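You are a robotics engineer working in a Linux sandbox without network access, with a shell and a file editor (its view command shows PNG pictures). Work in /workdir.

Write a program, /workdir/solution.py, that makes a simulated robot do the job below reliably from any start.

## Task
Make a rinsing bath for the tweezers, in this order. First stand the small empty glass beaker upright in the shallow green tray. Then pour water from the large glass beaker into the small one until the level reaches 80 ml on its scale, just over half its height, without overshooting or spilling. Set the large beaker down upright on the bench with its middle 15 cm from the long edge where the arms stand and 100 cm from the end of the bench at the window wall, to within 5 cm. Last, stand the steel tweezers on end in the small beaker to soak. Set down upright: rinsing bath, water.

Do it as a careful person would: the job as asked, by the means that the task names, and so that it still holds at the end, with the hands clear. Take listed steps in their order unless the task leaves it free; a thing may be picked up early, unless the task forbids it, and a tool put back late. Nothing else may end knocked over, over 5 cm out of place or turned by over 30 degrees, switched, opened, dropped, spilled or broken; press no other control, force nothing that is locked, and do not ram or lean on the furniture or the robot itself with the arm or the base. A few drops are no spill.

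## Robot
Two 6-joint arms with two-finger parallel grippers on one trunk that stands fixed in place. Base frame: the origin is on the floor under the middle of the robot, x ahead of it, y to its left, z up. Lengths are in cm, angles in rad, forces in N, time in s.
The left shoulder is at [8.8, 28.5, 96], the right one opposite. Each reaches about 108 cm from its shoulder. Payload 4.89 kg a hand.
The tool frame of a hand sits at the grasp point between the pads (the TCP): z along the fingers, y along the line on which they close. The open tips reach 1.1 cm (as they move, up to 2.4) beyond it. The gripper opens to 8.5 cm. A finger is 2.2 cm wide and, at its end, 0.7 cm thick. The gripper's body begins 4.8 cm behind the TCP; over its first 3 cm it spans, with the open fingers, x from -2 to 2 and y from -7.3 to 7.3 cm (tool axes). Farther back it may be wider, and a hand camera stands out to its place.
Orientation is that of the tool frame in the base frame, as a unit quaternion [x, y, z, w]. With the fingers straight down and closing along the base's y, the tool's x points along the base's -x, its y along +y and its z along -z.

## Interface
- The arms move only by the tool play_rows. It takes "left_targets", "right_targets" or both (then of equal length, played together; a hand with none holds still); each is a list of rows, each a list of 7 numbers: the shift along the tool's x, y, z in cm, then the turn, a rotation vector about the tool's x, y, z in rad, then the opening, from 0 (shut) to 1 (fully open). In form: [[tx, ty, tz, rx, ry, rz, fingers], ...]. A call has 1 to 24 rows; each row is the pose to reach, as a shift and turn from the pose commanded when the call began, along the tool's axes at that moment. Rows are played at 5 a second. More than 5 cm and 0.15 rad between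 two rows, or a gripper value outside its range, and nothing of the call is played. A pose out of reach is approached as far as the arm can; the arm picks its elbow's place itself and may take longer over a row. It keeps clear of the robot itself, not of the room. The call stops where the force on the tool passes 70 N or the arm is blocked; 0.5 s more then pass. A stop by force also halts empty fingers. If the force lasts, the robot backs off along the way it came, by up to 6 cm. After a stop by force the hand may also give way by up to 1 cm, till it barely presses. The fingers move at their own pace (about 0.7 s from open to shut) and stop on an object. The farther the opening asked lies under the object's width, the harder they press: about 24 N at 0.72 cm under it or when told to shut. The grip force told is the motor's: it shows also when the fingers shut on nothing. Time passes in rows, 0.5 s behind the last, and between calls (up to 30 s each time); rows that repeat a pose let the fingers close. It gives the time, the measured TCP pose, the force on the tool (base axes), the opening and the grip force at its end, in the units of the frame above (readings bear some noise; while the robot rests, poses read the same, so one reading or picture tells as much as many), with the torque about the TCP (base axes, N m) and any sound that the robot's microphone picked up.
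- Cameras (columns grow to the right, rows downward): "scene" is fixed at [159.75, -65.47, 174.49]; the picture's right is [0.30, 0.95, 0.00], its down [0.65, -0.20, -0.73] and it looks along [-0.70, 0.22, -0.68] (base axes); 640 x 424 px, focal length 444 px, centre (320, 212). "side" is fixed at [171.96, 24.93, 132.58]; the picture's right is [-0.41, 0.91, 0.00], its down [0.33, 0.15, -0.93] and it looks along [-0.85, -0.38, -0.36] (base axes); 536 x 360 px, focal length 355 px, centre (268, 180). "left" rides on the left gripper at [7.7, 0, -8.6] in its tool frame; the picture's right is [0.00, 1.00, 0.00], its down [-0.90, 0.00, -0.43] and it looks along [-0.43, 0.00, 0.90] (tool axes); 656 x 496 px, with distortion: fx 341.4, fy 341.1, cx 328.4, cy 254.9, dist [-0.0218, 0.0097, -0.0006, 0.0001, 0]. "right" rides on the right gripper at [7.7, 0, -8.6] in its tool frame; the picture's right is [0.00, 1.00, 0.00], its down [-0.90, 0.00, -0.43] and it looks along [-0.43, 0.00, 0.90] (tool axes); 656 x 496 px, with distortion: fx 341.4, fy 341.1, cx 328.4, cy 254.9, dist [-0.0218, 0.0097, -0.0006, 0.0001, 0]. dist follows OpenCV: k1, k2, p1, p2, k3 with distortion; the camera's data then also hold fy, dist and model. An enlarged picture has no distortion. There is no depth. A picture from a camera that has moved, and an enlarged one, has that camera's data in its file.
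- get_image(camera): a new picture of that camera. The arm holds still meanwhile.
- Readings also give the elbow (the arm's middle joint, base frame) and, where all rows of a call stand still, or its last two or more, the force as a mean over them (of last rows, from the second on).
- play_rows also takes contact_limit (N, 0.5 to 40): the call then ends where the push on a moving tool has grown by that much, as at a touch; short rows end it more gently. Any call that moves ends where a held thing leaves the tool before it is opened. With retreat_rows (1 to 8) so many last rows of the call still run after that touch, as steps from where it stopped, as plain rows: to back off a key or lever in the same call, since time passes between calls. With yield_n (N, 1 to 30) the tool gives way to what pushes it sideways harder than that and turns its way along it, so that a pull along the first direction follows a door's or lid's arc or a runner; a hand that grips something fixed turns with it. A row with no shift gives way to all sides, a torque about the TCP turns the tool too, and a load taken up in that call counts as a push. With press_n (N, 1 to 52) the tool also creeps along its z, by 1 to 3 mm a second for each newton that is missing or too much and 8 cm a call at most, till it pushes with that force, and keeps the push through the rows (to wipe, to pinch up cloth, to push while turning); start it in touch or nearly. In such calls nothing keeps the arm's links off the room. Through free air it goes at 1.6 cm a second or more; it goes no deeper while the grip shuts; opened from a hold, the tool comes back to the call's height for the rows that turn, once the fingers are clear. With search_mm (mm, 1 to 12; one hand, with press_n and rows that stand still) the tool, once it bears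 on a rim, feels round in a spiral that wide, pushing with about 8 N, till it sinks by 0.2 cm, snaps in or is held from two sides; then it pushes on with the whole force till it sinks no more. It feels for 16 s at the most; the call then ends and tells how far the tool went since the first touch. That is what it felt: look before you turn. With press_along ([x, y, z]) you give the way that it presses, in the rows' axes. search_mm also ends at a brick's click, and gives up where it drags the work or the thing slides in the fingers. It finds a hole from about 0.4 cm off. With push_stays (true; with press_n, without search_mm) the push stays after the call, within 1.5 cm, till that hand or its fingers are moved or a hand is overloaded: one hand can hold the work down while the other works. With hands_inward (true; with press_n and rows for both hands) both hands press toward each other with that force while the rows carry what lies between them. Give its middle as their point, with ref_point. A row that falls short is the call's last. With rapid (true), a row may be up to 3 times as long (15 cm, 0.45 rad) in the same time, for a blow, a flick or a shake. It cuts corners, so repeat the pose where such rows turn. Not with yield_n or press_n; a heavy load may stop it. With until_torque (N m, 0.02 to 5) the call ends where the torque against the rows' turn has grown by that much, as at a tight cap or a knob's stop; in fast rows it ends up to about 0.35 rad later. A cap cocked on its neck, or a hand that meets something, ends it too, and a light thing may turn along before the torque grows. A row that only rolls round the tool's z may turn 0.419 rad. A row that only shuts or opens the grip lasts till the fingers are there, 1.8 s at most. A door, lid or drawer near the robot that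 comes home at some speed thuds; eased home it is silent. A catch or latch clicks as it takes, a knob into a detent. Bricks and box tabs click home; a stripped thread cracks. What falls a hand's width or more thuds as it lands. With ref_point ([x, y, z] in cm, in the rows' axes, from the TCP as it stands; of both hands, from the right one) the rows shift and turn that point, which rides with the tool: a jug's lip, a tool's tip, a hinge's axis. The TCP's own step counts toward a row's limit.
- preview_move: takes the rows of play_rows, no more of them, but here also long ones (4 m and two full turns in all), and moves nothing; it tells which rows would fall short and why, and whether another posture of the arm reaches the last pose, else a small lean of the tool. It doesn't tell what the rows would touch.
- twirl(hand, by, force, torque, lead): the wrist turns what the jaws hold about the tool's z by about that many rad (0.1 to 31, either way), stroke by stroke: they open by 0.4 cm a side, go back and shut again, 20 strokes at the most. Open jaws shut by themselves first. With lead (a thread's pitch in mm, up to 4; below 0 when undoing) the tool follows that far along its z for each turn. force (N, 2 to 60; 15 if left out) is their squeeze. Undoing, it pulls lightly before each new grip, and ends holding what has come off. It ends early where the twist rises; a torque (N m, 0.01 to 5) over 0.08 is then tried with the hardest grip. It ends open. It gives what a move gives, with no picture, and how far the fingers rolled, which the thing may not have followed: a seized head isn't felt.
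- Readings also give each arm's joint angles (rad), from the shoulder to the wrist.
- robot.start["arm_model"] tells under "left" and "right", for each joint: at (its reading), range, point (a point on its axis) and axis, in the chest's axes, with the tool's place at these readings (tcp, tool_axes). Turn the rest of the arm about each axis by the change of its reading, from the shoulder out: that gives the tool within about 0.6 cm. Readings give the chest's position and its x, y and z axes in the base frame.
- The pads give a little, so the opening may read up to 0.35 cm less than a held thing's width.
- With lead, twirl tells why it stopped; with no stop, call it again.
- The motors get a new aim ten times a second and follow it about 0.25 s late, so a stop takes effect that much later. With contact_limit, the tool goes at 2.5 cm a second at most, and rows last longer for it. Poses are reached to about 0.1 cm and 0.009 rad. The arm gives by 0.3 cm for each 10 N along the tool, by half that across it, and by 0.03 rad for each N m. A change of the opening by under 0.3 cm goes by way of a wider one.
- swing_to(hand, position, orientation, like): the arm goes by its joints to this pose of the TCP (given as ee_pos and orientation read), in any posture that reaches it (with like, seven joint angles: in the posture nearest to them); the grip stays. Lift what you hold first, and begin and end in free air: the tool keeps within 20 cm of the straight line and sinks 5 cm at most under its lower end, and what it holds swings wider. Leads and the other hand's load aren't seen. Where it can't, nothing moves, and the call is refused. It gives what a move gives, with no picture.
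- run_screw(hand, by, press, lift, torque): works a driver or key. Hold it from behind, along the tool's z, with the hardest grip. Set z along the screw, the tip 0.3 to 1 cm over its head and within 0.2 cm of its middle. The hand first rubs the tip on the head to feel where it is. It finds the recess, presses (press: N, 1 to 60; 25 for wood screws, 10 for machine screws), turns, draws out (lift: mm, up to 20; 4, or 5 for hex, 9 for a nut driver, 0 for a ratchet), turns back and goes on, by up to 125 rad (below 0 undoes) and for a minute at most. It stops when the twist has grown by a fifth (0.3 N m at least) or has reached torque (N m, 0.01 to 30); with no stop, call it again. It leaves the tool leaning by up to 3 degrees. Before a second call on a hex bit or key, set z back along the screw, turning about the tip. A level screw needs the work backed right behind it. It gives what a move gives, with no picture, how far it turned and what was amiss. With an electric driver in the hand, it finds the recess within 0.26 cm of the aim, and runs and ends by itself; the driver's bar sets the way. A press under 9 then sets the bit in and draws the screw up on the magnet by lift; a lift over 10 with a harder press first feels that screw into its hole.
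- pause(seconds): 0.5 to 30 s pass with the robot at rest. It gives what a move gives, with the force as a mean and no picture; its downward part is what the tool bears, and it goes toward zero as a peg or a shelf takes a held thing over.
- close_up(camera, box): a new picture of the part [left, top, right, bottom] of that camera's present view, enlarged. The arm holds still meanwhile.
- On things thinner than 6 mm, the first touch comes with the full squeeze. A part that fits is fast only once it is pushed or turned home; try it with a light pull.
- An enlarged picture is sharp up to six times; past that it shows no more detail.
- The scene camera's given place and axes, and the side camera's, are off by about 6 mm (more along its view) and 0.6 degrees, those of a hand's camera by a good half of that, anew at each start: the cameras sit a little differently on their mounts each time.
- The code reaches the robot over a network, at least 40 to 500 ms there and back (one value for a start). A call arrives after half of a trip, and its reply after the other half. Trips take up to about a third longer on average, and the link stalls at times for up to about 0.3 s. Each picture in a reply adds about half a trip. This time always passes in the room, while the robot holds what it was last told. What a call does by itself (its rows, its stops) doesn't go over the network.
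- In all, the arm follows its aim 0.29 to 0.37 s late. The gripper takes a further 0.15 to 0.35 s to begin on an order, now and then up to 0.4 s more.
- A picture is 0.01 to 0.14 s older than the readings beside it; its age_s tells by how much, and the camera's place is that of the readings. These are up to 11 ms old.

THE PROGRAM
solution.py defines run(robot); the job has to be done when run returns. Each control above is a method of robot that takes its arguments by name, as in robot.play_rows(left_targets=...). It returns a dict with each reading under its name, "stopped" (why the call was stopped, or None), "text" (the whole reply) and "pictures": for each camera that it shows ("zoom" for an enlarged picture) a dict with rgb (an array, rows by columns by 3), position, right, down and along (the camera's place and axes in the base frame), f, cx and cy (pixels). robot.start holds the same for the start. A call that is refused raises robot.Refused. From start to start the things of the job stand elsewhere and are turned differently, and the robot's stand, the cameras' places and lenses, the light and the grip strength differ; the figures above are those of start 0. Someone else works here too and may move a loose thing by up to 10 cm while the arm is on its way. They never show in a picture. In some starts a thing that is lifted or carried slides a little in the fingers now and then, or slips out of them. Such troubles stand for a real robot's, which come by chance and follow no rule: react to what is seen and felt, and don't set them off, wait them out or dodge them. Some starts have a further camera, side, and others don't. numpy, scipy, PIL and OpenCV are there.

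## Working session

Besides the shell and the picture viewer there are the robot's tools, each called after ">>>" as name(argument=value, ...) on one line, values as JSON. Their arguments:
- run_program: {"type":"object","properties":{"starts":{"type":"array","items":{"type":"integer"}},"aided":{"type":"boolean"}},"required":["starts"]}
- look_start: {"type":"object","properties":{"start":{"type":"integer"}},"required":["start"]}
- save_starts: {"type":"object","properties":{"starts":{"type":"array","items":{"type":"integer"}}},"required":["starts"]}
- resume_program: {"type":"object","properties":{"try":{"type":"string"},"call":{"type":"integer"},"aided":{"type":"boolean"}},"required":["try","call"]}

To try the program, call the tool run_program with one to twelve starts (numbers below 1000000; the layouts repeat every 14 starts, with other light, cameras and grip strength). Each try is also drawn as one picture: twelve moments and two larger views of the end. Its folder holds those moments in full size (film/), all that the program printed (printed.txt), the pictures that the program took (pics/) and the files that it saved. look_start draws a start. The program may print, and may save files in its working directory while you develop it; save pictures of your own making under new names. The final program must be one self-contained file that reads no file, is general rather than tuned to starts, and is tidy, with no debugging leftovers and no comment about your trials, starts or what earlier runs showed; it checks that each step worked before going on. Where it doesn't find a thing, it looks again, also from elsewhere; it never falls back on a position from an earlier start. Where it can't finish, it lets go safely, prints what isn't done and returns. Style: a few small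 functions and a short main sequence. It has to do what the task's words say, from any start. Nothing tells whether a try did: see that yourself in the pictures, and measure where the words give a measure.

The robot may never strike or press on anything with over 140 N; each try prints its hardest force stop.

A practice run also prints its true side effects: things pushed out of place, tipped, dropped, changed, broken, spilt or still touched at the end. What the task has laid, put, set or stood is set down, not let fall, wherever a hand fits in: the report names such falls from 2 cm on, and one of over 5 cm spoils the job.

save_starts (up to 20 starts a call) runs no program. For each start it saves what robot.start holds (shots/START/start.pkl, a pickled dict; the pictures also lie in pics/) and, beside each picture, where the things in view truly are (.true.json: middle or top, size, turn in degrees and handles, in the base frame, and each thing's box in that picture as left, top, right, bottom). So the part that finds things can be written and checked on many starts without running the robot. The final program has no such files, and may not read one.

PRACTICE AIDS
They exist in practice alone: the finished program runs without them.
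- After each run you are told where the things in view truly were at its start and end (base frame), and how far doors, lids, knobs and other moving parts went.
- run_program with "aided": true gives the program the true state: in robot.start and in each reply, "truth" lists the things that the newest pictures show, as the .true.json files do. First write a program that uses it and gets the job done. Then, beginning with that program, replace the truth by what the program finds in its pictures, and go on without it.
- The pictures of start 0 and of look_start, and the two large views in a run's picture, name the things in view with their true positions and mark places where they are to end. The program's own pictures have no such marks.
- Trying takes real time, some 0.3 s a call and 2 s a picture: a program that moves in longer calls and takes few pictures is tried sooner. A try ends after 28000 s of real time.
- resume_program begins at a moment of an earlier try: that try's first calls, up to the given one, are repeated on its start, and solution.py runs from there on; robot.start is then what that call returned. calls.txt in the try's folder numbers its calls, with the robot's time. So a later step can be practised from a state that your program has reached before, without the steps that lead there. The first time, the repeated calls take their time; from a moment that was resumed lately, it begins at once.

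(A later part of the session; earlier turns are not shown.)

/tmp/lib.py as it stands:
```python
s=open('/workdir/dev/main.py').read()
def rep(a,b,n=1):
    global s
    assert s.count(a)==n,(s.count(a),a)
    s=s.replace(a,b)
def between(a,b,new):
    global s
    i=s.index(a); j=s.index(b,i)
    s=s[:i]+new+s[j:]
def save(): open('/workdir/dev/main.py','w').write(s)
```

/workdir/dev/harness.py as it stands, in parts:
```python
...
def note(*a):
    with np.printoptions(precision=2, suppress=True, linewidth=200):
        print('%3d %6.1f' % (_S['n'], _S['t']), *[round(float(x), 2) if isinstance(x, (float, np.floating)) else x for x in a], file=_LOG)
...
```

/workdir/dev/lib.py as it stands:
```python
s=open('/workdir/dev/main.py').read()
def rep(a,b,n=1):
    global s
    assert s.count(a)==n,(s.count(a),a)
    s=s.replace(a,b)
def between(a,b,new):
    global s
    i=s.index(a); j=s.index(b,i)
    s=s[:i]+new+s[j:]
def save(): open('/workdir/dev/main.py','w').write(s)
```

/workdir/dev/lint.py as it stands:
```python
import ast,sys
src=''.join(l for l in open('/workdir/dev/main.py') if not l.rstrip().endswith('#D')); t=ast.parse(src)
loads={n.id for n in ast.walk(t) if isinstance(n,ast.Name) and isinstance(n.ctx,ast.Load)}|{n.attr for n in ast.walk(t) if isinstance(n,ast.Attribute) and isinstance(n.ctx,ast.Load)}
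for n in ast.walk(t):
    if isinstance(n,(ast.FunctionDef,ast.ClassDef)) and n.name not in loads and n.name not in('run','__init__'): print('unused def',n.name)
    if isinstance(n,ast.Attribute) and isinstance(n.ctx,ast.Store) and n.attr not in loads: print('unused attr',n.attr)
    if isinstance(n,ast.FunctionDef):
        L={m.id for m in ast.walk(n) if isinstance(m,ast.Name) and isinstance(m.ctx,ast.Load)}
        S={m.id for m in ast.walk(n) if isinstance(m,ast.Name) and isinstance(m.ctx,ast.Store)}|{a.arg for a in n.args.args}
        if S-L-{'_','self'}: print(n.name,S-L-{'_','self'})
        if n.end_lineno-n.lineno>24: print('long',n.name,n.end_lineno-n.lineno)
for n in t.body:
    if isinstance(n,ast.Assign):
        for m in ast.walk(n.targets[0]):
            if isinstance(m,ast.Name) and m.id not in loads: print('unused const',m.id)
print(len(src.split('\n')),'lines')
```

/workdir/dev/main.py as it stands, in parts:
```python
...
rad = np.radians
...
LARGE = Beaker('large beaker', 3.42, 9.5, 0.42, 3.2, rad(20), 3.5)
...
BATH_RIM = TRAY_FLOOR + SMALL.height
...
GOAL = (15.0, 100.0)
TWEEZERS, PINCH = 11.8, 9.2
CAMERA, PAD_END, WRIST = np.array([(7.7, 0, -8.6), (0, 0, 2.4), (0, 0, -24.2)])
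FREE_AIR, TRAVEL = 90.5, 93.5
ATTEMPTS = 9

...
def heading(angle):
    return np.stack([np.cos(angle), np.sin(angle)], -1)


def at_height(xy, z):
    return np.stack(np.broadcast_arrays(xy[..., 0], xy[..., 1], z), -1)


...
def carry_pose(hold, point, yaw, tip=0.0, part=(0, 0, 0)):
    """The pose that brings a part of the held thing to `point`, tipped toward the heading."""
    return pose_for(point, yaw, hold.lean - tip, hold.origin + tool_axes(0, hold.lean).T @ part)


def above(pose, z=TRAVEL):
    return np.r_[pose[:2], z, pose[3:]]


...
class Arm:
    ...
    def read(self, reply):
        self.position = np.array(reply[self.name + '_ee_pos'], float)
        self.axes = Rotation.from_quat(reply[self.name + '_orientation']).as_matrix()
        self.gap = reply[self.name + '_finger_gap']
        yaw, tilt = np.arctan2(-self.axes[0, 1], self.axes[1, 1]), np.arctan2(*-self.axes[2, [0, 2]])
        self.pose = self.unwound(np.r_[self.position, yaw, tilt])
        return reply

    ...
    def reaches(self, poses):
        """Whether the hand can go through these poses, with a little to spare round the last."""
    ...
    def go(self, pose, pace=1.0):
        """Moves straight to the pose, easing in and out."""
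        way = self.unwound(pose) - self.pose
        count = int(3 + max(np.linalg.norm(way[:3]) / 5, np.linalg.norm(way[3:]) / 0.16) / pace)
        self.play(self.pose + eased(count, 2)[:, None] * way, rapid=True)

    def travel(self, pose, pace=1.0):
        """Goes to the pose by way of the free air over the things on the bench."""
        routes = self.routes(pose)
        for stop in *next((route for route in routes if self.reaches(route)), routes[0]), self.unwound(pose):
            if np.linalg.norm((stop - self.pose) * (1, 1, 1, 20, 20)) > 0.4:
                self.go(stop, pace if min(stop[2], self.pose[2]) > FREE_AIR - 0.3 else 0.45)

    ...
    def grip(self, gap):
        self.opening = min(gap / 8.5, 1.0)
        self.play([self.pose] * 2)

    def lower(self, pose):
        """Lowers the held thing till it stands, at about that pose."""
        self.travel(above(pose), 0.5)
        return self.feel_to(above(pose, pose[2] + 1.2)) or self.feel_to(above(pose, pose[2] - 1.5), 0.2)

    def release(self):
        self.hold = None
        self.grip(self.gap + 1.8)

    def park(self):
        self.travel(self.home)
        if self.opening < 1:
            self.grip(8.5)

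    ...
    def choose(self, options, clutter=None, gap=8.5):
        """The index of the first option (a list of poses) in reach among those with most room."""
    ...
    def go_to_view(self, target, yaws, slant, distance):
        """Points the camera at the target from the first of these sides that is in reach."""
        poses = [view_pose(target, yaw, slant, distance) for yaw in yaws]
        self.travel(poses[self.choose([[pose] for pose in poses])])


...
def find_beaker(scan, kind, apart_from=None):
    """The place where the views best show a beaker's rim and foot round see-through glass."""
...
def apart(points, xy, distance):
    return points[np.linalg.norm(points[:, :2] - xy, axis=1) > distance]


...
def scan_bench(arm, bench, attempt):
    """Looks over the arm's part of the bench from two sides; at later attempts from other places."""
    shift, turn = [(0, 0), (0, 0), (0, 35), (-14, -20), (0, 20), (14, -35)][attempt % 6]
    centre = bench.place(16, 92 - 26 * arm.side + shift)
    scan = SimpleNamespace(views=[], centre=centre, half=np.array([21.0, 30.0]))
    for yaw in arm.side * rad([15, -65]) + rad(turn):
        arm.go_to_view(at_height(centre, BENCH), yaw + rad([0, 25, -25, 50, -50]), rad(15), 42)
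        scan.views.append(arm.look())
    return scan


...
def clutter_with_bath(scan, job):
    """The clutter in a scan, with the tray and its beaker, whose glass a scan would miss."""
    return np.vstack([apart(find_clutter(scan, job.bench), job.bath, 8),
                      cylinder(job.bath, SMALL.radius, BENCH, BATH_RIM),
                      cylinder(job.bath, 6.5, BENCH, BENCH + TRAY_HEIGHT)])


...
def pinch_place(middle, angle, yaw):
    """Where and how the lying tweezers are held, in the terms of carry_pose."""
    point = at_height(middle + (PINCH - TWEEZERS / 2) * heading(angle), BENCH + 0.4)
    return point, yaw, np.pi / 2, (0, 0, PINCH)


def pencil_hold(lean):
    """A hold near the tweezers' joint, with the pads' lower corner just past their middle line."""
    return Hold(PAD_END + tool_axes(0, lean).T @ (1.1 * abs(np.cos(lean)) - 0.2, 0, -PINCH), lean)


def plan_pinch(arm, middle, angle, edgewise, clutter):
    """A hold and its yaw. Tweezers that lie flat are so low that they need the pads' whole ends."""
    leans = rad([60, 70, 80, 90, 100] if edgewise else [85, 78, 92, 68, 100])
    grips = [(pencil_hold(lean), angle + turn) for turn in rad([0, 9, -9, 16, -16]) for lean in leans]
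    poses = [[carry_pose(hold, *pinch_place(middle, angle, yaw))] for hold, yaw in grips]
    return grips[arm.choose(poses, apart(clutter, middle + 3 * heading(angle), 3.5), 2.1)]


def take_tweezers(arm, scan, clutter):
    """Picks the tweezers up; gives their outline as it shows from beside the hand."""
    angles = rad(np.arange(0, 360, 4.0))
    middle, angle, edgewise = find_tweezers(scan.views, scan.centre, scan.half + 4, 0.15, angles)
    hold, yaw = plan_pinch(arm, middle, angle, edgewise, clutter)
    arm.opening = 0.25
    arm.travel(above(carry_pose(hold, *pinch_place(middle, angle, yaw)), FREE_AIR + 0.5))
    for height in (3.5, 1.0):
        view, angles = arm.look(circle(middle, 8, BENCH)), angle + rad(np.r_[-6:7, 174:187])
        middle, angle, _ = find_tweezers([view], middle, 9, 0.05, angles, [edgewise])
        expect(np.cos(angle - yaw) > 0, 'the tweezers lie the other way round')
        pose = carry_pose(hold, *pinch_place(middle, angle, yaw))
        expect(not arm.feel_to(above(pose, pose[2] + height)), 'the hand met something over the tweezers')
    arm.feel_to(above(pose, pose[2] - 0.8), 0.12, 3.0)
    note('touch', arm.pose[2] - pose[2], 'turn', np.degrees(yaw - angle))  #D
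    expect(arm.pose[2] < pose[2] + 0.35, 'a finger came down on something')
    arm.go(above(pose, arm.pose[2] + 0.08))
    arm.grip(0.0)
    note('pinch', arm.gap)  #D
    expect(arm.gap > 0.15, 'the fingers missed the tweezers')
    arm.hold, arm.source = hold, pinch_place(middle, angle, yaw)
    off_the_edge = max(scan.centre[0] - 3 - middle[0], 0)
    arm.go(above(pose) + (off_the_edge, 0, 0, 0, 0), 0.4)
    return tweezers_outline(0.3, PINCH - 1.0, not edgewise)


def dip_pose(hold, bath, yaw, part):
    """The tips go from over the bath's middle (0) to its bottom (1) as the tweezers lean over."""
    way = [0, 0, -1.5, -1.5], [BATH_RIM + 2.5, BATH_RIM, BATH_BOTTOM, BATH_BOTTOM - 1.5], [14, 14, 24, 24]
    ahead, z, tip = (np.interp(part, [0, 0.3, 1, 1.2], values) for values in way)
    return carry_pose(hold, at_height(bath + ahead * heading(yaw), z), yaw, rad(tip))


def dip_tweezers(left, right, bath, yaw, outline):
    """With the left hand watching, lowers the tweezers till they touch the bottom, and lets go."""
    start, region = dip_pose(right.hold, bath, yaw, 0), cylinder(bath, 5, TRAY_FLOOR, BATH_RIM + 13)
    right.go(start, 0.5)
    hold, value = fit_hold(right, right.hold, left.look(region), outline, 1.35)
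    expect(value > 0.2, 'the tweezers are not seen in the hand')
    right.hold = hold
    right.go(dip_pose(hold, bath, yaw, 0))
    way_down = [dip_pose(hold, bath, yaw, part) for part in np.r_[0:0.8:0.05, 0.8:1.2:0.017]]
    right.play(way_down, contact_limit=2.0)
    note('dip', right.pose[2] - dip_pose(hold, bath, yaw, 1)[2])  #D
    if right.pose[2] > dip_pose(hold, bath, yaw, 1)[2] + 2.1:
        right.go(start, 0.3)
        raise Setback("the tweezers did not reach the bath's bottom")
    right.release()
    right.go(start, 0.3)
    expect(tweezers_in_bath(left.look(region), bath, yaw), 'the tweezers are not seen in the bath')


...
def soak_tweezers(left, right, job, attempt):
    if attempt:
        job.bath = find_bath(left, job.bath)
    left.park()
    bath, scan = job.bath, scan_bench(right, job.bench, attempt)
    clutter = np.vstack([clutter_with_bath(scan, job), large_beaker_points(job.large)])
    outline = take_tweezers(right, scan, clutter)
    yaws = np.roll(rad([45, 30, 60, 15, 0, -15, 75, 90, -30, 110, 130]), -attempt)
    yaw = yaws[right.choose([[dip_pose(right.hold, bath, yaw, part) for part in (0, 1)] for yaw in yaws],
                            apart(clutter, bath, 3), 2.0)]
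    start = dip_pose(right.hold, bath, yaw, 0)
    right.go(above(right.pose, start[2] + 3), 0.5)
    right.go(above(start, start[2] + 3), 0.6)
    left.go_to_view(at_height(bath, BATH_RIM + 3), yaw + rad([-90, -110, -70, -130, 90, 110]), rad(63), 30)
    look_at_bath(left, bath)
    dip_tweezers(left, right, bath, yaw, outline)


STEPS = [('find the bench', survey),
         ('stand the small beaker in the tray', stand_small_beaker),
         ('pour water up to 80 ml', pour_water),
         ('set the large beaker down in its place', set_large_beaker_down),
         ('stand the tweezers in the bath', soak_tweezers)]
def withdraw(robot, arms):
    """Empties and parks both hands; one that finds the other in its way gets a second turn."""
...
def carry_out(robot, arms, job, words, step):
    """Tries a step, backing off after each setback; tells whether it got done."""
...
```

View /workdir/v/a.png

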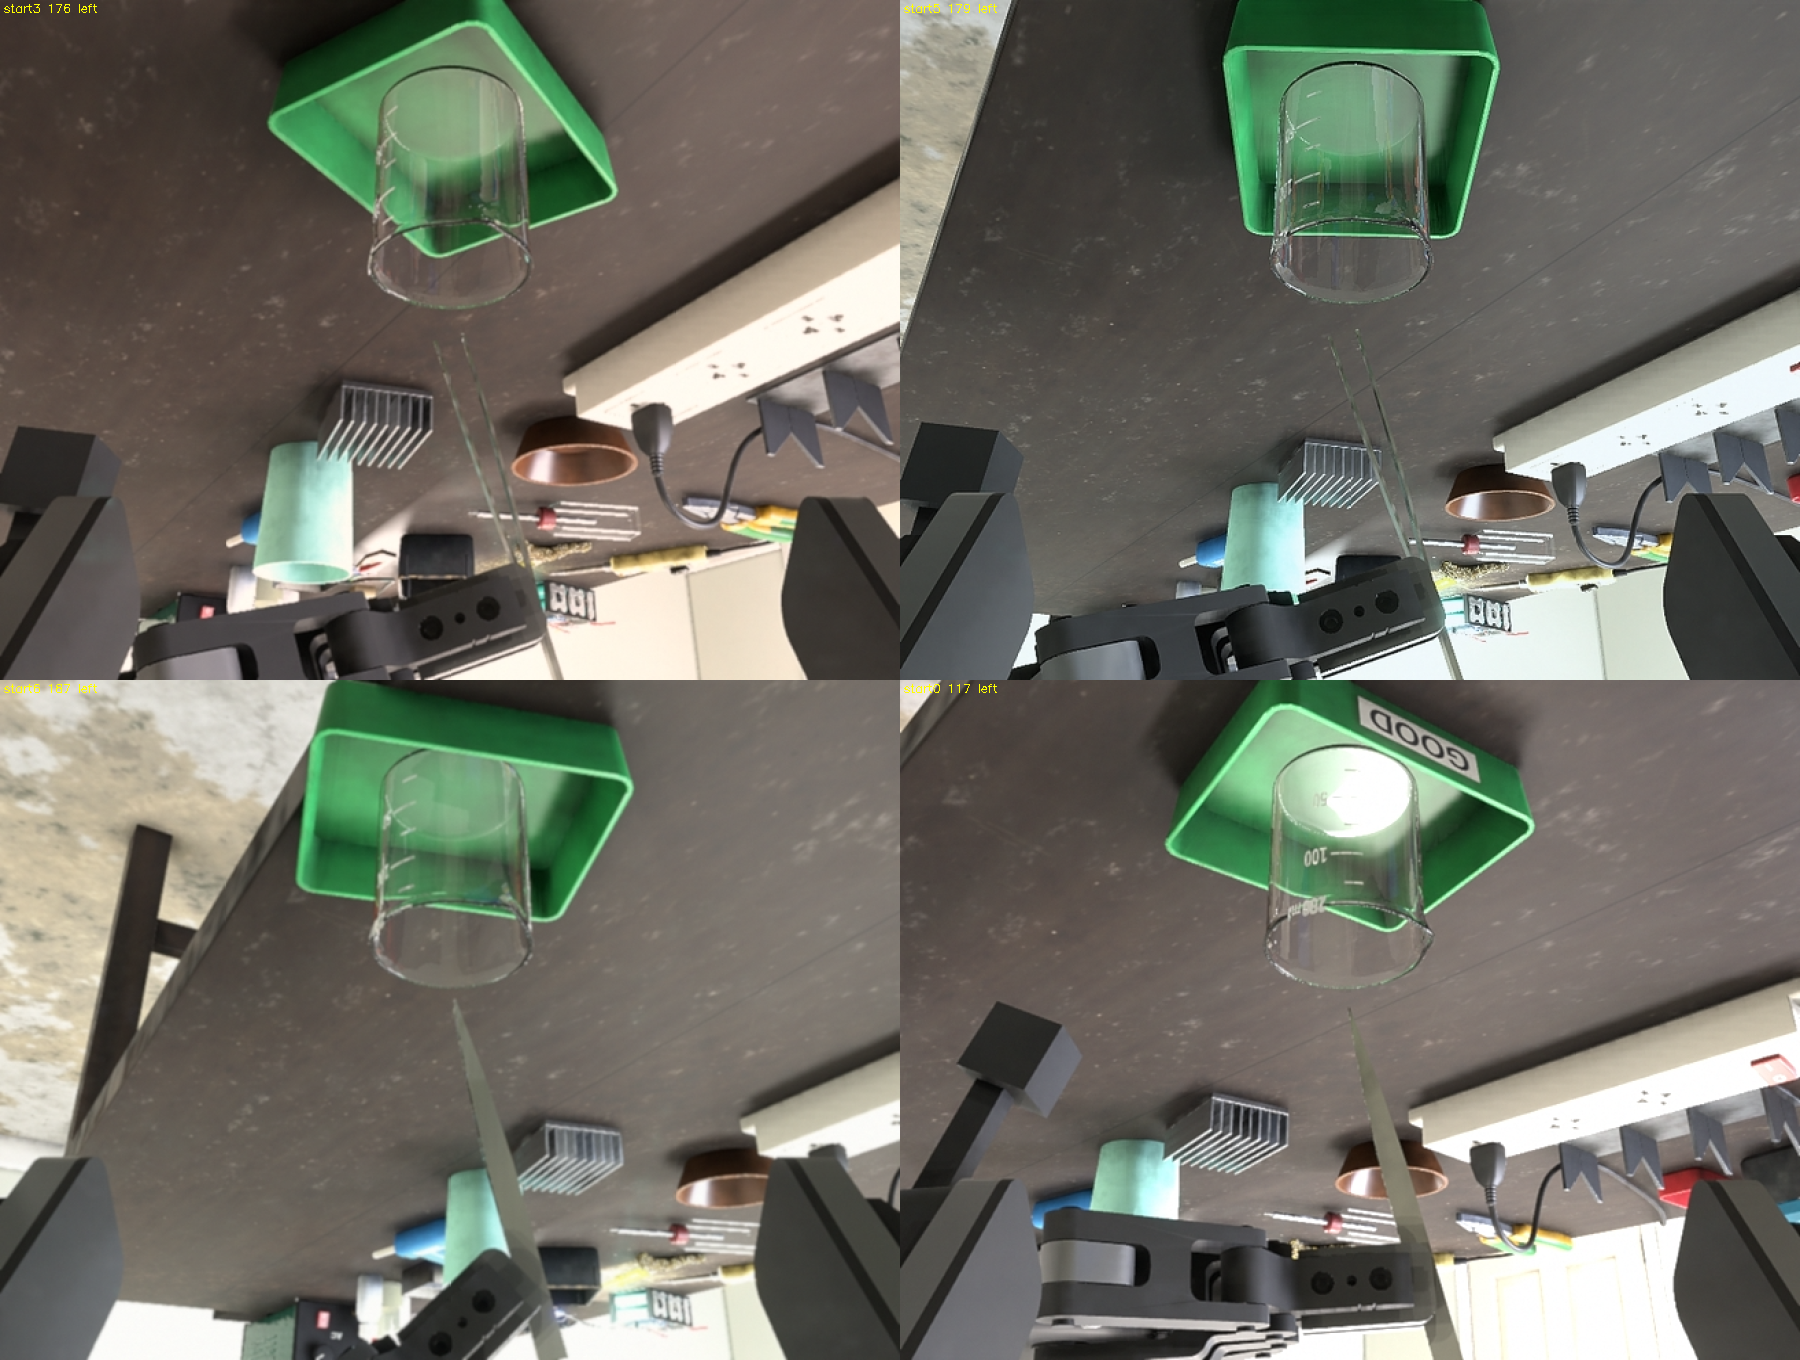

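```bash
cd /workdir; python3 - <<'E'
exec(open('/workdir/dev/lib.py').read())
rep("TWEEZERS, PINCH = 11.8, 9.2","TWEEZERS, PINCH = 11.8, 8.6")
rep('''"""A hold and its yaw. Tweezers that lie flat are so low that they need the pads' whole ends."""''',
    '''"""A hold and its yaw. Flat tweezers are high enough only at the pads' corner nearer the tips."""''')
rep("[60, 70, 80, 90, 100] if edgewise else [85, 78, 92, 68, 100]","[60, 70, 80, 90, 100] if edgewise else [95, 102]")
rep('''    off_the_edge = max(scan.centre[0] - 3 - middle[0], 0)
    arm.go(above(pose) + (off_the_edge, 0, 0, 0, 0), 0.4)
''','''    off_the_edge = max(scan.centre[0] - middle[0], 0)
    arm.go(above(pose, HIGH) + (off_the_edge, 0, 0, 0, 0), 0.4)
''')
rep("FREE_AIR, TRAVEL = 90.5, 93.5","FREE_AIR, TRAVEL, HIGH = 90.5, 93.5, 98.0")
between("    yaw = yaws[right.choose([[dip_pose","    left.go_to_view(at_height(bath, BATH_RIM + 3)",'''    dips = [[dip_pose(right.hold, bath, yaw, part) for part in (0, 1)] for yaw in yaws]
    best = right.choose([[above(dip[0], HIGH), *dip] for dip in dips], apart(clutter, bath, 3), 2.0)
    yaw = yaws[best]
    right.travel(above(dips[best][0], HIGH), 0.6)
''')
rep('''    def release(self):
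        self.hold = None
        self.grip(self.gap + 1.8)''','''    def release(self, by=1.8):
        self.hold = None
        self.grip(self.gap + by)''')
rep("    right.release()\n","    right.release(1.0)\n")
rep("[(0, 0), (0, 0), (0, 35), (-14, -20), (0, 20), (14, -35)]","[(0, 0), (0, 0), (0, 35), (-14, -20), (-26, 20), (14, -35)]")
rep("ATTEMPTS = 9","ATTEMPTS = 12")
save()
E
cat > dev/twtest.py <<'E'
_plan=plan_pinch
def run(robot):
    global plan_pinch, PINCH
    left, right = arms = Arm(robot, 'left'), Arm(robot, 'right')
    left.other, right.other = right, left
    job = SimpleNamespace(water=None)
    for st in STEPS[:2]: carry_out(robot, arms, job, *st)
    job.large=find_beaker(scan_bench(left,job.bench,0),LARGE,job.bath)
    left.park()
    note('MODE')
    flat=[False]
    P0=PINCH
    todo=[([60,68],6.6),([102,95],8.6),([95,102],8.6)]
    def plan(arm, middle, angle, edgewise, clutter):
        flat[0]=not edgewise
        if edgewise: return _plan(arm, middle, angle, edgewise, clutter)
        grips = [(pencil_hold(lean), angle + turn) for turn in rad([0, 9, -9, 16, -16]) for lean in rad(todo[0][0])]
        poses = [[carry_pose(hold, *pinch_place(middle, angle, yaw))] for hold, yaw in grips]
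        g=grips[arm.choose(poses, apart(clutter, middle + 3 * heading(angle), 3.5), 2.1)]
        note('VARIANT',np.degrees(g[0].lean),PINCH); todo.pop(0)
        return g
    plan_pinch=plan
    for n in range(6):
        if not todo: break
        try:
            scan=scan_bench(right,job.bench,0)
            PINCH=todo[0][1] if n else P0
            take_tweezers(right,scan,clutter_with_bath(scan,job))
            if not flat[0]:
                right.go(above(right.pose,80.5),0.5)
                right.hold=None; right.grip(4); right.go(above(right.pose))
                continue
            p=right.pose.copy(); q=np.r_[p[0]+8,p[1:4],right.hold.lean-rad(20)]
            if right.reaches([q]):
                for _ in range(2): right.go(q,0.8); right.go(p,0.8)
            note('KEPT',right.gap)
            right.lower(carry_pose(right.hold,*right.source)); right.release(); right.go(above(right.pose))
        except Setback as e:
            note('SETBACK',e); withdraw(robot,arms)
    plan_pinch=_plan; PINCH=P0
    note('FINAL')
    print(carry_out(robot,arms,job,*STEPS[-1]))
    withdraw(robot,arms)
E
python3 dev/lint.py; cat dev/main.py dev/twtest.py dev/harness.py > solution.py
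```

```text
long calibrate 26
stand_small_beaker {'right'}
1008 lines
```

>>> run_program(starts=[3,5,6,9,11,13])

```text
start 3: the program ran to its end; ended at 426 s after 284 calls; force stops 0; side effects: none; picture: runs/030_start3/film.png
truly, at the start (base frame, cm): small rinsing beaker middle [47.4, 20.8, 78.5], turned -84.0 degrees; good cell tray top [59.0, -10.9, 75.2], turned -27.0 degrees; water beaker middle [58.4, 16.9, 79.7], turned -162.0 degrees; bench back strip top [51.0, -60.0, 75.0], turned 90.0 degrees; steel tweezers middle [46.2, -53.4, 75.4], turned 25.0 degrees; blue sponge bowl middle [65.2, 32.0, 78.4], turned 90.0 degrees; sliding cell contact middle [76.2, 20.3, 78.5], slid to 0.0 (shut 0.0, open 1.5); good cell tray middle [59.0, -10.9, 76.3], turned -27.0 degrees; sponge middle [52.0, 37.0, 76.6]; load test key middle [80.2, 19.0, 77.8], slid to -0.0 (shut 0.0, open 0.3); cell tester middle [78.2, 15.7, 77.1], turned 90.0 degrees
truly, at the end (base frame, cm): small rinsing beaker middle [59.1, -10.9, 78.9], turned -83.0 degrees; good cell tray top [59.0, -10.9, 75.2], turned -27.0 degrees; water beaker middle [58.4, 16.9, 79.7], turned -162.0 degrees; bench back strip top [51.0, -60.0, 75.0], turned 90.0 degrees; steel tweezers middle [60.0, -10.5, 81.2], turned 28.0 degrees; sponge middle [52.0, 37.0, 76.6]; blue sponge bowl middle [65.2, 32.0, 78.4], turned 90.0 degrees; mint pen cup middle [69.6, -50.5, 79.6], turned 90.0 degrees; glue gun middle [75.7, -66.7, 76.3], turned 82.0 degrees; glue gun trigger middle [75.6, -66.2, 76.3], turned to -0.0 degrees (shut 0.0, open 20.0); lithium cell middle [78.0, 38.6, 76.3], turned -180.0 degrees; lithium cell middle [78.0, 36.0, 76.3], turned -180.0 degrees; aluminium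 heat sink middle [69.5, -39.5, 76.4], turned 102.0 degrees; untested cell tray middle [78.0, 36.0, 76.1], turned 90.0 degrees; lithium cell middle [78.0, 33.4, 76.3], turned 180.0 degrees; lithium cell middle [78.0, 30.8, 76.3], turned 180.0 degrees
truly, parts that move: sliding cell contact slides from 0 (shut) to 15 (open) mm: 0 at the start, 0 to 0 on the way, 0 at the end; load test key slides from 0 (shut) to 3 (open) mm: -0 at the start, -0 to -0 on the way, -0 at the end; tweezers leg turns from 0 (shut) to 5 (open) degrees: -0 at the start, -0 to 4.8 on the way, 0 at the end; glue gun trigger turns from 0 (shut) to 20 (open) degrees: -0 at the start, -0 to -0 on the way, -0 at the end; power strip switch turns from -12 (shut) to 12 (open) degrees: 12 at the start, 12 to 12 on the way, 12 at the end
Trying to stand the tweezers in the bath: the load has slipped out of the right hand.
True

start 5: the program ran to its end; ended at 390 s after 242 calls; force stops 0; side effects: none; picture: runs/030_start5/film.png
truly, at the start (base frame, cm): small rinsing beaker middle [42.1, 18.4, 78.5], turned -105.0 degrees; good cell tray top [50.4, -7.5, 75.2], turned -62.0 degrees; water beaker middle [52.7, 12.1, 79.7], turned 2.0 degrees; bench back strip top [51.0, -65.0, 75.0], turned 90.0 degrees; steel tweezers middle [45.5, -61.4, 75.4], turned -77.0 degrees; blue sponge bowl middle [65.2, 27.0, 78.4], turned 90.0 degrees; sliding cell contact middle [76.2, 15.3, 78.5], slid to 0.0 (shut 0.0, open 1.5); sponge middle [52.0, 32.0, 76.6]; good cell tray middle [50.4, -7.5, 76.3], turned -62.0 degrees; load test key middle [80.2, 14.0, 77.8], slid to -0.0 (shut 0.0, open 0.3); cell tester middle [78.2, 10.8, 77.1], turned 90.0 degrees; aluminium heat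 sink middle [69.5, -44.5, 76.4], turned 102.0 degrees; iron plug middle [80.5, -29.5, 79.6], turned 90.0 degrees; lithium cell middle [78.0, 23.2, 76.3], turned -180.0 degrees; lithium cell middle [78.0, 25.8, 76.3], turned -180.0 degrees; mint pen cup middle [69.5, -55.5, 79.6], turned 90.0 degrees
truly, at the end (base frame, cm): small rinsing beaker middle [50.3, -7.3, 78.9], turned -101.0 degrees; good cell tray top [50.4, -7.5, 75.2], turned -62.0 degrees; water beaker middle [52.7, 12.1, 79.7], turned 2.0 degrees; bench back strip top [51.0, -65.0, 75.0], turned 90.0 degrees; steel tweezers middle [50.9, -6.7, 81.2], turned 47.0 degrees; bench rag middle [50.6, 51.3, 75.3], its own corners [[57.6, 43.8, 75.3], [57.9, 57.8, 75.3], [44.1, 58.6, 75.5], [43.7, 44.6, 75.3]], 100% lying open; sponge middle [52.0, 32.0, 76.6]; mint pen cup middle [69.5, -55.5, 79.6], turned 90.0 degrees; blue sponge bowl middle [65.2, 27.0, 78.4], turned 90.0 degrees; glue gun middle [75.8, -71.6, 76.3], turned 82.0 degrees; aluminium heat sink middle [69.5, -44.5, 76.4], turned 102.0 degrees; glue gun trigger middle [75.6, -71.2, 76.3], turned to -0.0 degrees (shut 0.0, open 20.0); lithium cell middle [78.0, 38.8, 76.3], turned -180.0 degrees; lithium cell middle [78.0, 36.2, 76.3], turned -180.0 degrees; lithium cell middle [78.0, 33.6, 76.3], turned -180.0 degrees; lithium cell middle [78.0, 31.0, 76.3], turned -180.0 degrees
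truly, parts that move: sliding cell contact slides from 0 (shut) to 15 (open) mm: 0 at the start, 0 to 0 on the way, 0 at the end; load test key slides from 0 (shut) to 3 (open) mm: -0 at the start, -0 to -0 on the way, -0 at the end; tweezers leg turns from 0 (shut) to 5 (open) degrees: -0 at the start, -0 to 4.8 on the way, 0.2 at the end; glue gun trigger turns from 0 (shut) to 20 (open) degrees: -0 at the start, -0 to -0 on the way, -0 at the end; power strip switch turns from -12 (shut) to 12 (open) degrees: 12 at the start, 12 to 12 on the way, 12 at the end
True

start 6: the program ran to its end; ended at 495 s after 257 calls; force stops 0; side effects: none; picture: runs/030_start6/film.png
truly, at the start (base frame, cm): small rinsing beaker middle [35.8, 21.2, 78.5], turned -97.0 degrees; good cell tray top [37.7, -14.5, 75.2], turned 18.0 degrees; water beaker middle [46.1, 13.2, 79.7], turned 90.0 degrees; bench back strip top [46.0, -65.0, 75.0], turned 90.0 degrees; steel tweezers middle [38.3, -51.9, 75.4], turned 29.0 degrees; blue sponge bowl middle [60.2, 27.0, 78.4], turned 90.0 degrees; sponge middle [47.0, 32.0, 76.6]; sliding cell contact middle [71.2, 15.3, 78.5], slid to 0.0 (shut 0.0, open 1.5); iron plug middle [75.5, -29.5, 79.6], turned 90.0 degrees; lithium cell middle [73.0, 23.2, 76.3], turned -180.0 degrees; load test key middle [75.2, 14.0, 77.8], slid to -0.0 (shut 0.0, open 0.3); aluminium heat sink middle [64.5, -44.5, 76.4], turned 102.0 degrees; lithium cell middle [73.0, 25.8, 76.3], turned -180.0 degrees; lithium cell middle [73.0, 28.4, 76.3], turned -180.0 degrees; cell tester middle [73.2, 10.8, 77.1], turned 90.0 degrees; lithium cell middle [73.0, 31.0, 76.3], turned -180.0 degrees
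truly, at the end (base frame, cm): small rinsing beaker middle [37.8, -14.5, 78.9], turned -98.0 degrees; good cell tray top [37.7, -14.5, 75.2], turned 18.0 degrees; water beaker middle [46.1, 13.2, 79.7], turned 90.0 degrees; bench back strip top [46.0, -65.0, 75.0], turned 90.0 degrees; steel tweezers middle [38.2, -13.7, 80.7], turned 76.0 degrees; mint pen cup middle [64.5, -55.5, 79.6], turned 90.0 degrees; bench rag middle [45.6, 51.3, 75.3], its own corners [[52.6, 43.8, 75.3], [52.9, 57.8, 75.3], [39.1, 58.6, 75.5], [38.7, 44.6, 75.3]], 100% lying open; sponge middle [47.0, 32.0, 76.6]; blue sponge bowl middle [60.2, 27.0, 78.4], turned 90.0 degrees; glue gun middle [70.8, -71.6, 76.3], turned 82.0 degrees; glue gun trigger middle [70.6, -71.2, 76.3], turned to -0.0 degrees (shut 0.0, open 20.0); aluminium heat sink middle [64.5, -44.5, 76.4], turned 102.0 degrees; lithium cell middle [73.0, 38.8, 76.3], turned -180.0 degrees; lithium cell middle [73.0, 36.2, 76.3], turned -180.0 degrees; lithium cell middle [73.0, 33.6, 76.3], turned -180.0 degrees; lithium cell middle [73.0, 31.0, 76.3], turned -180.0 degrees
truly, parts that move: sliding cell contact slides from 0 (shut) to 15 (open) mm: 0 at the start, 0 to 0 on the way, 0 at the end; load test key slides from 0 (shut) to 3 (open) mm: -0 at the start, -0 to -0 on the way, -0 at the end; tweezers leg turns from 0 (shut) to 5 (open) degrees: -0 at the start, -0 to 4.8 on the way, -0 at the end; glue gun trigger turns from 0 (shut) to 20 (open) degrees: -0 at the start, -0 to -0 on the way, -0 at the end; power strip switch turns from -12 (shut) to 12 (open) degrees: 12 at the start, 12 to 12 on the way, 12 at the end
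True

start 9: the program ran to its end; ended at 529 s after 329 calls; force stops 0; side effects: none; picture: runs/030_start9/film.png
truly, at the start (base frame, cm): small rinsing beaker middle [49.1, 18.7, 78.5], turned 147.0 degrees; good cell tray top [32.8, -7.0, 75.2], turned 122.0 degrees; water beaker middle [44.4, 9.0, 79.7], turned 179.0 degrees; bench back strip top [41.0, -55.0, 75.0], turned 90.0 degrees; steel tweezers middle [34.6, -25.6, 75.4], turned -83.0 degrees; blue sponge bowl middle [55.2, 37.0, 78.4], turned 90.0 degrees; sliding cell contact middle [66.2, 25.3, 78.5], slid to 0.0 (shut 0.0, open 1.5); sponge middle [42.0, 42.0, 76.6]; iron plug middle [70.5, -19.5, 79.6], turned 90.0 degrees; load test key middle [70.2, 24.0, 77.8], slid to -0.0 (shut 0.0, open 0.3); lithium cell middle [68.0, 33.2, 76.3], turned 180.0 degrees; lithium cell middle [68.0, 35.8, 76.3], turned 180.0 degrees; cell tester middle [68.2, 20.7, 77.1], turned 90.0 degrees; lithium cell middle [68.0, 38.4, 76.3], turned 180.0 degrees; aluminium heat sink middle [59.5, -34.5, 76.4], turned 102.0 degrees; lithium cell middle [68.0, 41.0, 76.3], turned -180.0 degrees
truly, at the end (base frame, cm): small rinsing beaker middle [32.6, -7.1, 78.9], turned 142.0 degrees; good cell tray top [32.8, -7.0, 75.2], turned 122.0 degrees; water beaker middle [44.4, 9.0, 79.7], turned 179.0 degrees; bench back strip top [41.0, -55.0, 75.0], turned 90.0 degrees; steel tweezers middle [33.4, -7.7, 81.1], turned -33.0 degrees; tweezers leg middle [34.4, -8.1, 81.9], turned to 0.0 degrees (shut 0.0, open 5.0); good cell tray middle [32.8, -7.0, 76.3], turned 122.0 degrees; blue sponge bowl middle [55.2, 37.0, 78.4], turned 90.0 degrees; sponge middle [42.0, 42.0, 76.6]; lithium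 cell middle [68.0, 43.6, 76.3], turned -180.0 degrees; lithium cell middle [68.0, 46.2, 76.3], turned 180.0 degrees; lithium cell middle [68.0, 41.0, 76.3], turned -180.0 degrees; lithium cell middle [68.0, 48.8, 76.3], turned -180.0 degrees; lithium cell middle [68.0, 38.4, 76.3], turned 180.0 degrees; untested cell tray middle [68.0, 41.0, 76.1], turned 90.0 degrees; lithium cell middle [68.0, 35.8, 76.3], turned 180.0 degrees
truly, parts that move: sliding cell contact slides from 0 (shut) to 15 (open) mm: 0 at the start, 0 to 0 on the way, 0 at the end; load test key slides from 0 (shut) to 3 (open) mm: -0 at the start, -0 to -0 on the way, -0 at the end; power strip switch turns from -12 (shut) to 12 (open) degrees: 12 at the start, 12 to 12 on the way, 12 at the end; tweezers leg turns from 0 (shut) to 5 (open) degrees: -0 at the start, -0 to 4.8 on the way, 0 at the end; glue gun trigger turns from 0 (shut) to 20 (open) degrees: -0 at the start, -0 to -0 on the way, -0 at the end
Trying to stand the small beaker in the tray: the small beaker is not where it was seen.
True
Backing off: the right hand fell short of its aim.
Backing off: the right hand fell short of its aim.

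start 11: the program ran to its end; ended at 521 s after 253 calls; force stops 0; side effects: none; picture: runs/030_start11/film.png
truly, at the start (base frame, cm): small rinsing beaker middle [32.1, 19.6, 78.5], turned -1.0 degrees; good cell tray top [41.2, -6.5, 75.2], turned 54.0 degrees; water beaker middle [36.0, 10.3, 79.7], turned 131.0 degrees; bench back strip top [41.0, -60.0, 75.0], turned 90.0 degrees; steel tweezers middle [41.3, -54.9, 75.4], turned -72.0 degrees; sliding cell contact middle [66.2, 20.3, 78.5], slid to 0.0 (shut 0.0, open 1.5); load test key middle [70.2, 19.0, 77.8], slid to -0.0 (shut 0.0, open 0.3); blue sponge bowl middle [55.2, 32.0, 78.4], turned 90.0 degrees; cell tester middle [68.2, 15.7, 77.1], turned 90.0 degrees; lithium cell middle [68.0, 28.2, 76.3], turned 180.0 degrees; lithium cell middle [68.0, 30.8, 76.3], turned 180.0 degrees; iron plug middle [70.5, -24.5, 79.6], turned 90.0 degrees; lithium cell middle [68.0, 33.4, 76.3], turned 180.0 degrees; lithium cell middle [68.0, 36.0, 76.3], turned -180.0 degrees; untested cell tray middle [68.0, 36.0, 76.1], turned 90.0 degrees; pen middle [79.0, 17.0, 75.5], turned 102.0 degrees
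truly, at the end (base frame, cm): small rinsing beaker middle [40.8, -6.2, 78.9], turned -28.0 degrees; good cell tray top [41.2, -6.5, 75.2], turned 54.0 degrees; water beaker middle [36.0, 10.3, 79.7], turned 131.0 degrees; bench back strip top [41.0, -60.0, 75.0], turned 90.0 degrees; steel tweezers middle [41.3, -4.8, 80.9], turned 67.0 degrees; mint pen cup middle [59.5, -50.5, 79.6], turned 90.0 degrees; blue sponge bowl middle [55.2, 32.0, 78.4], turned 90.0 degrees; sponge middle [42.0, 37.0, 76.6]; glue gun middle [65.7, -66.7, 76.3], turned 82.0 degrees; glue gun trigger middle [65.6, -66.2, 76.3], turned to -0.0 degrees (shut 0.0, open 20.0); lithium cell middle [68.0, 43.8, 76.3], turned -180.0 degrees; lithium cell middle [68.0, 41.2, 76.3], turned 180.0 degrees; lithium cell middle [68.0, 38.6, 76.3], turned -180.0 degrees; bench rag middle [40.7, 56.3, 75.3], its own corners [[47.6, 48.8, 75.3], [48.0, 62.8, 75.3], [34.1, 63.5, 75.5], [33.7, 49.6, 75.3]], 100% lying open; lithium cell middle [68.0, 36.0, 76.3], turned -180.0 degrees; untested cell tray middle [68.0, 36.0, 76.1], turned 90.0 degrees
truly, parts that move: sliding cell contact slides from 0 (shut) to 15 (open) mm: 0 at the start, 0 to 0 on the way, 0 at the end; load test key slides from 0 (shut) to 3 (open) mm: -0 at the start, -0 to -0 on the way, -0 at the end; power strip switch turns from -12 (shut) to 12 (open) degrees: 12 at the start, 12 to 12 on the way, 12 at the end; tweezers leg turns from 0 (shut) to 5 (open) degrees: -0 at the start, -0 to 4.8 on the way, 0.1 at the end; glue gun trigger turns from 0 (shut) to 20 (open) degrees: -0 at the start, -0 to -0 on the way, -0 at the end
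True

start 13: the program ran to its end; ended at 568 s after 301 calls; force stops 0; side effects: none; picture: runs/030_start13/film.png
truly, at the start (base frame, cm): small rinsing beaker middle [43.1, 19.9, 78.5], turned -11.0 degrees; good cell tray top [42.7, -12.7, 75.2], turned -73.0 degrees; water beaker middle [43.0, 8.9, 79.7], turned 82.0 degrees; bench back strip top [46.0, -65.0, 75.0], turned 90.0 degrees; steel tweezers middle [43.8, -38.7, 75.4], turned 162.0 degrees; sliding cell contact middle [71.2, 15.3, 78.5], slid to 0.0 (shut 0.0, open 1.5); blue sponge bowl middle [60.2, 27.0, 78.4], turned 90.0 degrees; load test key middle [75.2, 14.0, 77.8], slid to -0.0 (shut 0.0, open 0.3); lithium cell middle [73.0, 23.2, 76.3], turned 180.0 degrees; lithium cell middle [73.0, 25.8, 76.3], turned 180.0 degrees; cell tester middle [73.2, 10.7, 77.1], turned 90.0 degrees; lithium cell middle [73.0, 28.4, 76.3], turned 180.0 degrees; lithium cell middle [73.0, 31.0, 76.3], turned -180.0 degrees; untested cell tray middle [73.0, 31.0, 76.1], turned 90.0 degrees; lithium cell middle [73.0, 33.6, 76.3], turned -180.0 degrees; sponge middle [47.0, 32.0, 76.6]
truly, at the end (base frame, cm): small rinsing beaker middle [42.7, -12.8, 78.9], turned -41.0 degrees; good cell tray top [42.7, -12.7, 75.2], turned -73.0 degrees; water beaker middle [43.0, 8.9, 79.7], turned 82.0 degrees; bench back strip top [46.0, -65.0, 75.0], turned 90.0 degrees; steel tweezers middle [43.1, -11.9, 81.2], turned 75.0 degrees; mint pen cup middle [64.5, -55.5, 79.6], turned 90.0 degrees; bench rag middle [45.7, 51.3, 75.3], its own corners [[52.6, 43.8, 75.3], [53.0, 57.8, 75.3], [39.1, 58.5, 75.5], [38.7, 44.6, 75.3]], 100% lying open; sponge middle [47.0, 32.0, 76.6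]; blue sponge bowl middle [60.2, 27.0, 78.4], turned 90.0 degrees; glue gun middle [70.7, -71.7, 76.3], turned 82.0 degrees; glue gun trigger middle [70.6, -71.2, 76.3], turned to -0.0 degrees (shut 0.0, open 20.0); aluminium heat sink middle [64.5, -44.5, 76.4], turned 102.0 degrees; lithium cell middle [73.0, 38.8, 76.3], turned -180.0 degrees; lithium cell middle [73.0, 36.2, 76.3], turned 180.0 degrees; lithium cell middle [73.0, 33.6, 76.3], turned -180.0 degrees; lithium cell middle [73.0, 31.0, 76.3], turned -180.0 degrees
truly, parts that move: sliding cell contact slides from 0 (shut) to 15 (open) mm: 0 at the start, 0 to 0 on the way, 0 at the end; load test key slides from 0 (shut) to 3 (open) mm: -0 at the start, -0 to -0 on the way, -0 at the end; tweezers leg turns from 0 (shut) to 5 (open) degrees: -0 at the start, -0 to 4.8 on the way, 0.2 at the end; glue gun trigger turns from 0 (shut) to 20 (open) degrees: -0 at the start, -0 to -0 on the way, -0 at the end; power strip switch turns from -12 (shut) to 12 (open) degrees: 12 at the start, 12 to 12 on the way, 12 at the end
True
```

```bash
cd /workdir; for s in 3 5 6 9 11 13; do echo "== $s"; sed -n '/MODE/,$p' runs/030_start$s/debug.txt | grep "VARIANT\|pinch\|KEPT\|SETBACK\|FINAL\|dip\|hold\|70 N" | cut -c11-130 | paste -sd'|' ; done
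```

```text
== 3
 pinch 0.39| VARIANT 60.0 6.6| pinch 0.79| SETBACK the load has slipped out of the right hand| VARIANT 102.0 8.6| pinch 0.81| SETBACK the right hand fell short of its aim| VARIANT 95.0 8.6| pinch 0.78| KEPT 0.78| SETBACK the load has slipped out of the right hand| FINAL| pinch 0.35| SETBACK the load has slipped out of the right hand| pinch 0.83| hold right [ 0.15 -0.15 -0.45] 0.57 0.43 unmoved 0.44  gap 0.83| dip 0.15
== 5
 pinch 0.38| VARIANT 60.0 6.6| pinch 0.81| KEPT 0.81| SETBACK the load has slipped out of the right hand| VARIANT 102.0 8.6| pinch 0.8| KEPT 0.8| VARIANT 95.0 8.6| pinch 0.83| SETBACK the load has slipped out of the right hand| FINAL| pinch 0.79| hold right [ 0.15 -0.3  -0.05] 2.86 0.67 unmoved 0.66  gap 0.79| dip 0.13
== 6
 pinch 0.35| VARIANT 60.0 6.6| pinch 0.8| KEPT 0.8| VARIANT 102.0 8.6| pinch 0.79| KEPT 0.79| VARIANT 95.0 8.6| pinch 0.8| KEPT 0.8| FINAL| pinch 0.8| hold right [-0.05 -0.3  -0.5 ] 1.43 0.75 unmoved 0.74  gap 0.8| dip 0.18
== 9
 pinch 0.35| pinch 0.38| pinch 0.37| VARIANT 60.0 6.6| pinch 0.8| KEPT 0.8| VARIANT 102.0 8.6| pinch 0.79| KEPT 0.79| VARIANT 95.0 8.6| pinch 0.75| KEPT 0.75| FINAL| pinch 0.83| hold right [ 0.25 -0.3   0.1 ] 2.29 0.87 unmoved 0.86  gap 0.83| dip 0.06
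== 11
 pinch 0.37| VARIANT 60.0 6.6| pinch 0.81| KEPT 0.81| VARIANT 102.0 8.6| pinch 0.81| KEPT 0.81| VARIANT 95.0 8.6| pinch 0.81| KEPT 0.81| FINAL| pinch 0.79| hold right [ 0.15 -0.3   0.05] 2.58 0.65 unmoved 0.62  gap 0.79| dip 0.09
== 13
 pinch 0.36| pinch 0.35| VARIANT 60.0 6.6| pinch 0.8| KEPT 0.8| VARIANT 102.0 8.6| pinch 0.82| KEPT 0.82| VARIANT 95.0 8.6| pinch 0.8| SETBACK the right hand fell short of its aim| FINAL| pinch 0.81| hold right [ 0.1 -0.3  0. ] 2.29 0.73 unmoved 0.73  gap 0.81| dip 0.15
```

```bash
cd /workdir; for s in 3 13 9; do echo "== $s"; grep -B7 "fell short\|out of reach" runs/030_start$s/debug.txt | cut -c1-230 | tail -22; done; grep -n "slipped" -B2 runs/030_start[35]/debug.txt | cut -c1-170
```

```text
== 3
145  194.5 chose 0
145  194.5 VARIANT 102.0 8.6
148  201.4 tweezers [ 52.   -42.95] 140.0 0.91 False
150  207.0 tweezers [ 52.1  -43.05] 141.0 0.9 False
152  213.1    stopped stopped in row 13 (right hand): the force on the tool changed by as much as was asked; the
152  213.1 touch -0.2 turn -1.0
154  216.3 pinch 0.81
158  224.6    text right hand out of reach, approached as far as the arm can: row 1 (row 1: joint 6 at its end (1 is at the shoulder); short by 0.2 cm and 0.052 rad)
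158  224.6 SETBACK the right hand fell short of its aim
== 13
221  405.4 chose 0
221  405.4 VARIANT 95.0 8.6
224  414.8 tweezers [ 49.55 -38.2 ] 152.0 0.92 False
226  421.6 tweezers [ 49.7  -38.25] 152.0 0.9 False
228  429.0    stopped stopped in row 13 (right hand): the force on the tool changed by as much as was asked; the
228  429.0 touch -0.21 turn 0.0
230  432.6 pinch 0.8
234  442.6    text right hand out of reach, approached as far as the arm can: row 1 (row 1: joint 6 at its end (1 is at the shoulder); short by 0.2 cm and 0.052 rad)
234  442.6 SETBACK the right hand fell short of its aim
== 9
312  504.0 bath [ 0.15 -0.25] 0.69
314  506.2 hold right [ 0.25 -0.3   0.1 ] 2.29 0.87 unmoved 0.86  gap 0.83
317  516.0    stopped stopped in row 7 (right hand): the force on the tool changed by as much as was asked; the 
317  516.0 dip 0.06
320  520.7 in bath [0.86 0.92 0.95 0.95 0.95 0.95 0.95 0.95 0.95 0.94 0.92]
323  525.7    preview right hand would fall short: row 12, 13, 14, 15, 16, 17, 18, 19, 20, 21, 22, 23, 24 (row 12: the arm would meet the robot's body; short by 4.0 cm and 0.105 rad;
324  525.7    preview right hand would fall short: row 8, 9, 10, 11, 12, 13, 14, 15, 16, 17, 18, 19, 20, 21, 22, 23 (row 8: the arm would meet the robot's body; short by 4.1 cm and 0
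325  527.1    text right hand out of reach, approached as far as the arm can: row 2 (row 2: the arm would meet the robot's body; short by 1.3 cm and 0.035 rad)
327  527.1    preview right hand would fall short: row 12, 13, 14, 15, 16, 17, 18, 19, 20, 21, 22, 23, 24 (row 12: the arm would meet the robot's body; short by 5.2 cm and 0.14 rad; 
328  527.1    preview right hand would fall short: row 8, 9, 10, 11, 12, 13, 14, 15, 16, 17, 18, 19, 20, 21, 22, 23 (row 8: the arm would meet the robot's body; short by 5.4 cm and 0
329  528.5    text right hand out of reach, approached as far as the arm can: row 1 (row 1: the arm would meet the robot's body; short by 0.6 cm and 0.017 rad)
runs/030_start3/debug.txt-78-130  183.7    stopped stopped in row 8 (right hand): the held thing left the tool; the commanded pose is now the
runs/030_start3/debug.txt-79-130  183.7    text heard: thud, thud
runs/030_start3/debug.txt:80:130  183.7 SETBACK the load has slipped out of the right hand
--
runs/030_start3/debug.txt-111-197  297.9    stopped stopped in row 6 (right hand): the held thing left the tool; the commanded pose is now the
runs/030_start3/debug.txt-112-197  297.9    text heard: thud
runs/030_start3/debug.txt:113:197  297.9 SETBACK the load has slipped out of the right hand
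--
runs/030_start3/debug.txt-129-226  340.9    stopped stopped in row 14 (right hand): the held thing left the tool; the commanded pose is now th
runs/030_start3/debug.txt-130-226  340.9    text heard: thud
runs/030_start3/debug.txt:131:226  340.9 SETBACK the load has slipped out of the right hand
--
runs/030_start5/debug.txt-79-132  195.4    stopped stopped in row 6 (right hand): the held thing left the tool; the commanded pose is now the
runs/030_start5/debug.txt-80-132  195.4    text heard: thud
runs/030_start5/debug.txt:81:132  195.4 SETBACK the load has slipped out of the right hand
--
runs/030_start5/debug.txt-110-193  310.8    stopped stopped in row 8 (right hand): the held thing left the tool; the commanded pose is now the
runs/030_start5/debug.txt-111-193  310.8    text heard: thud, thud
runs/030_start5/debug.txt:112:193  310.8 SETBACK the load has slipped out of the right hand
```

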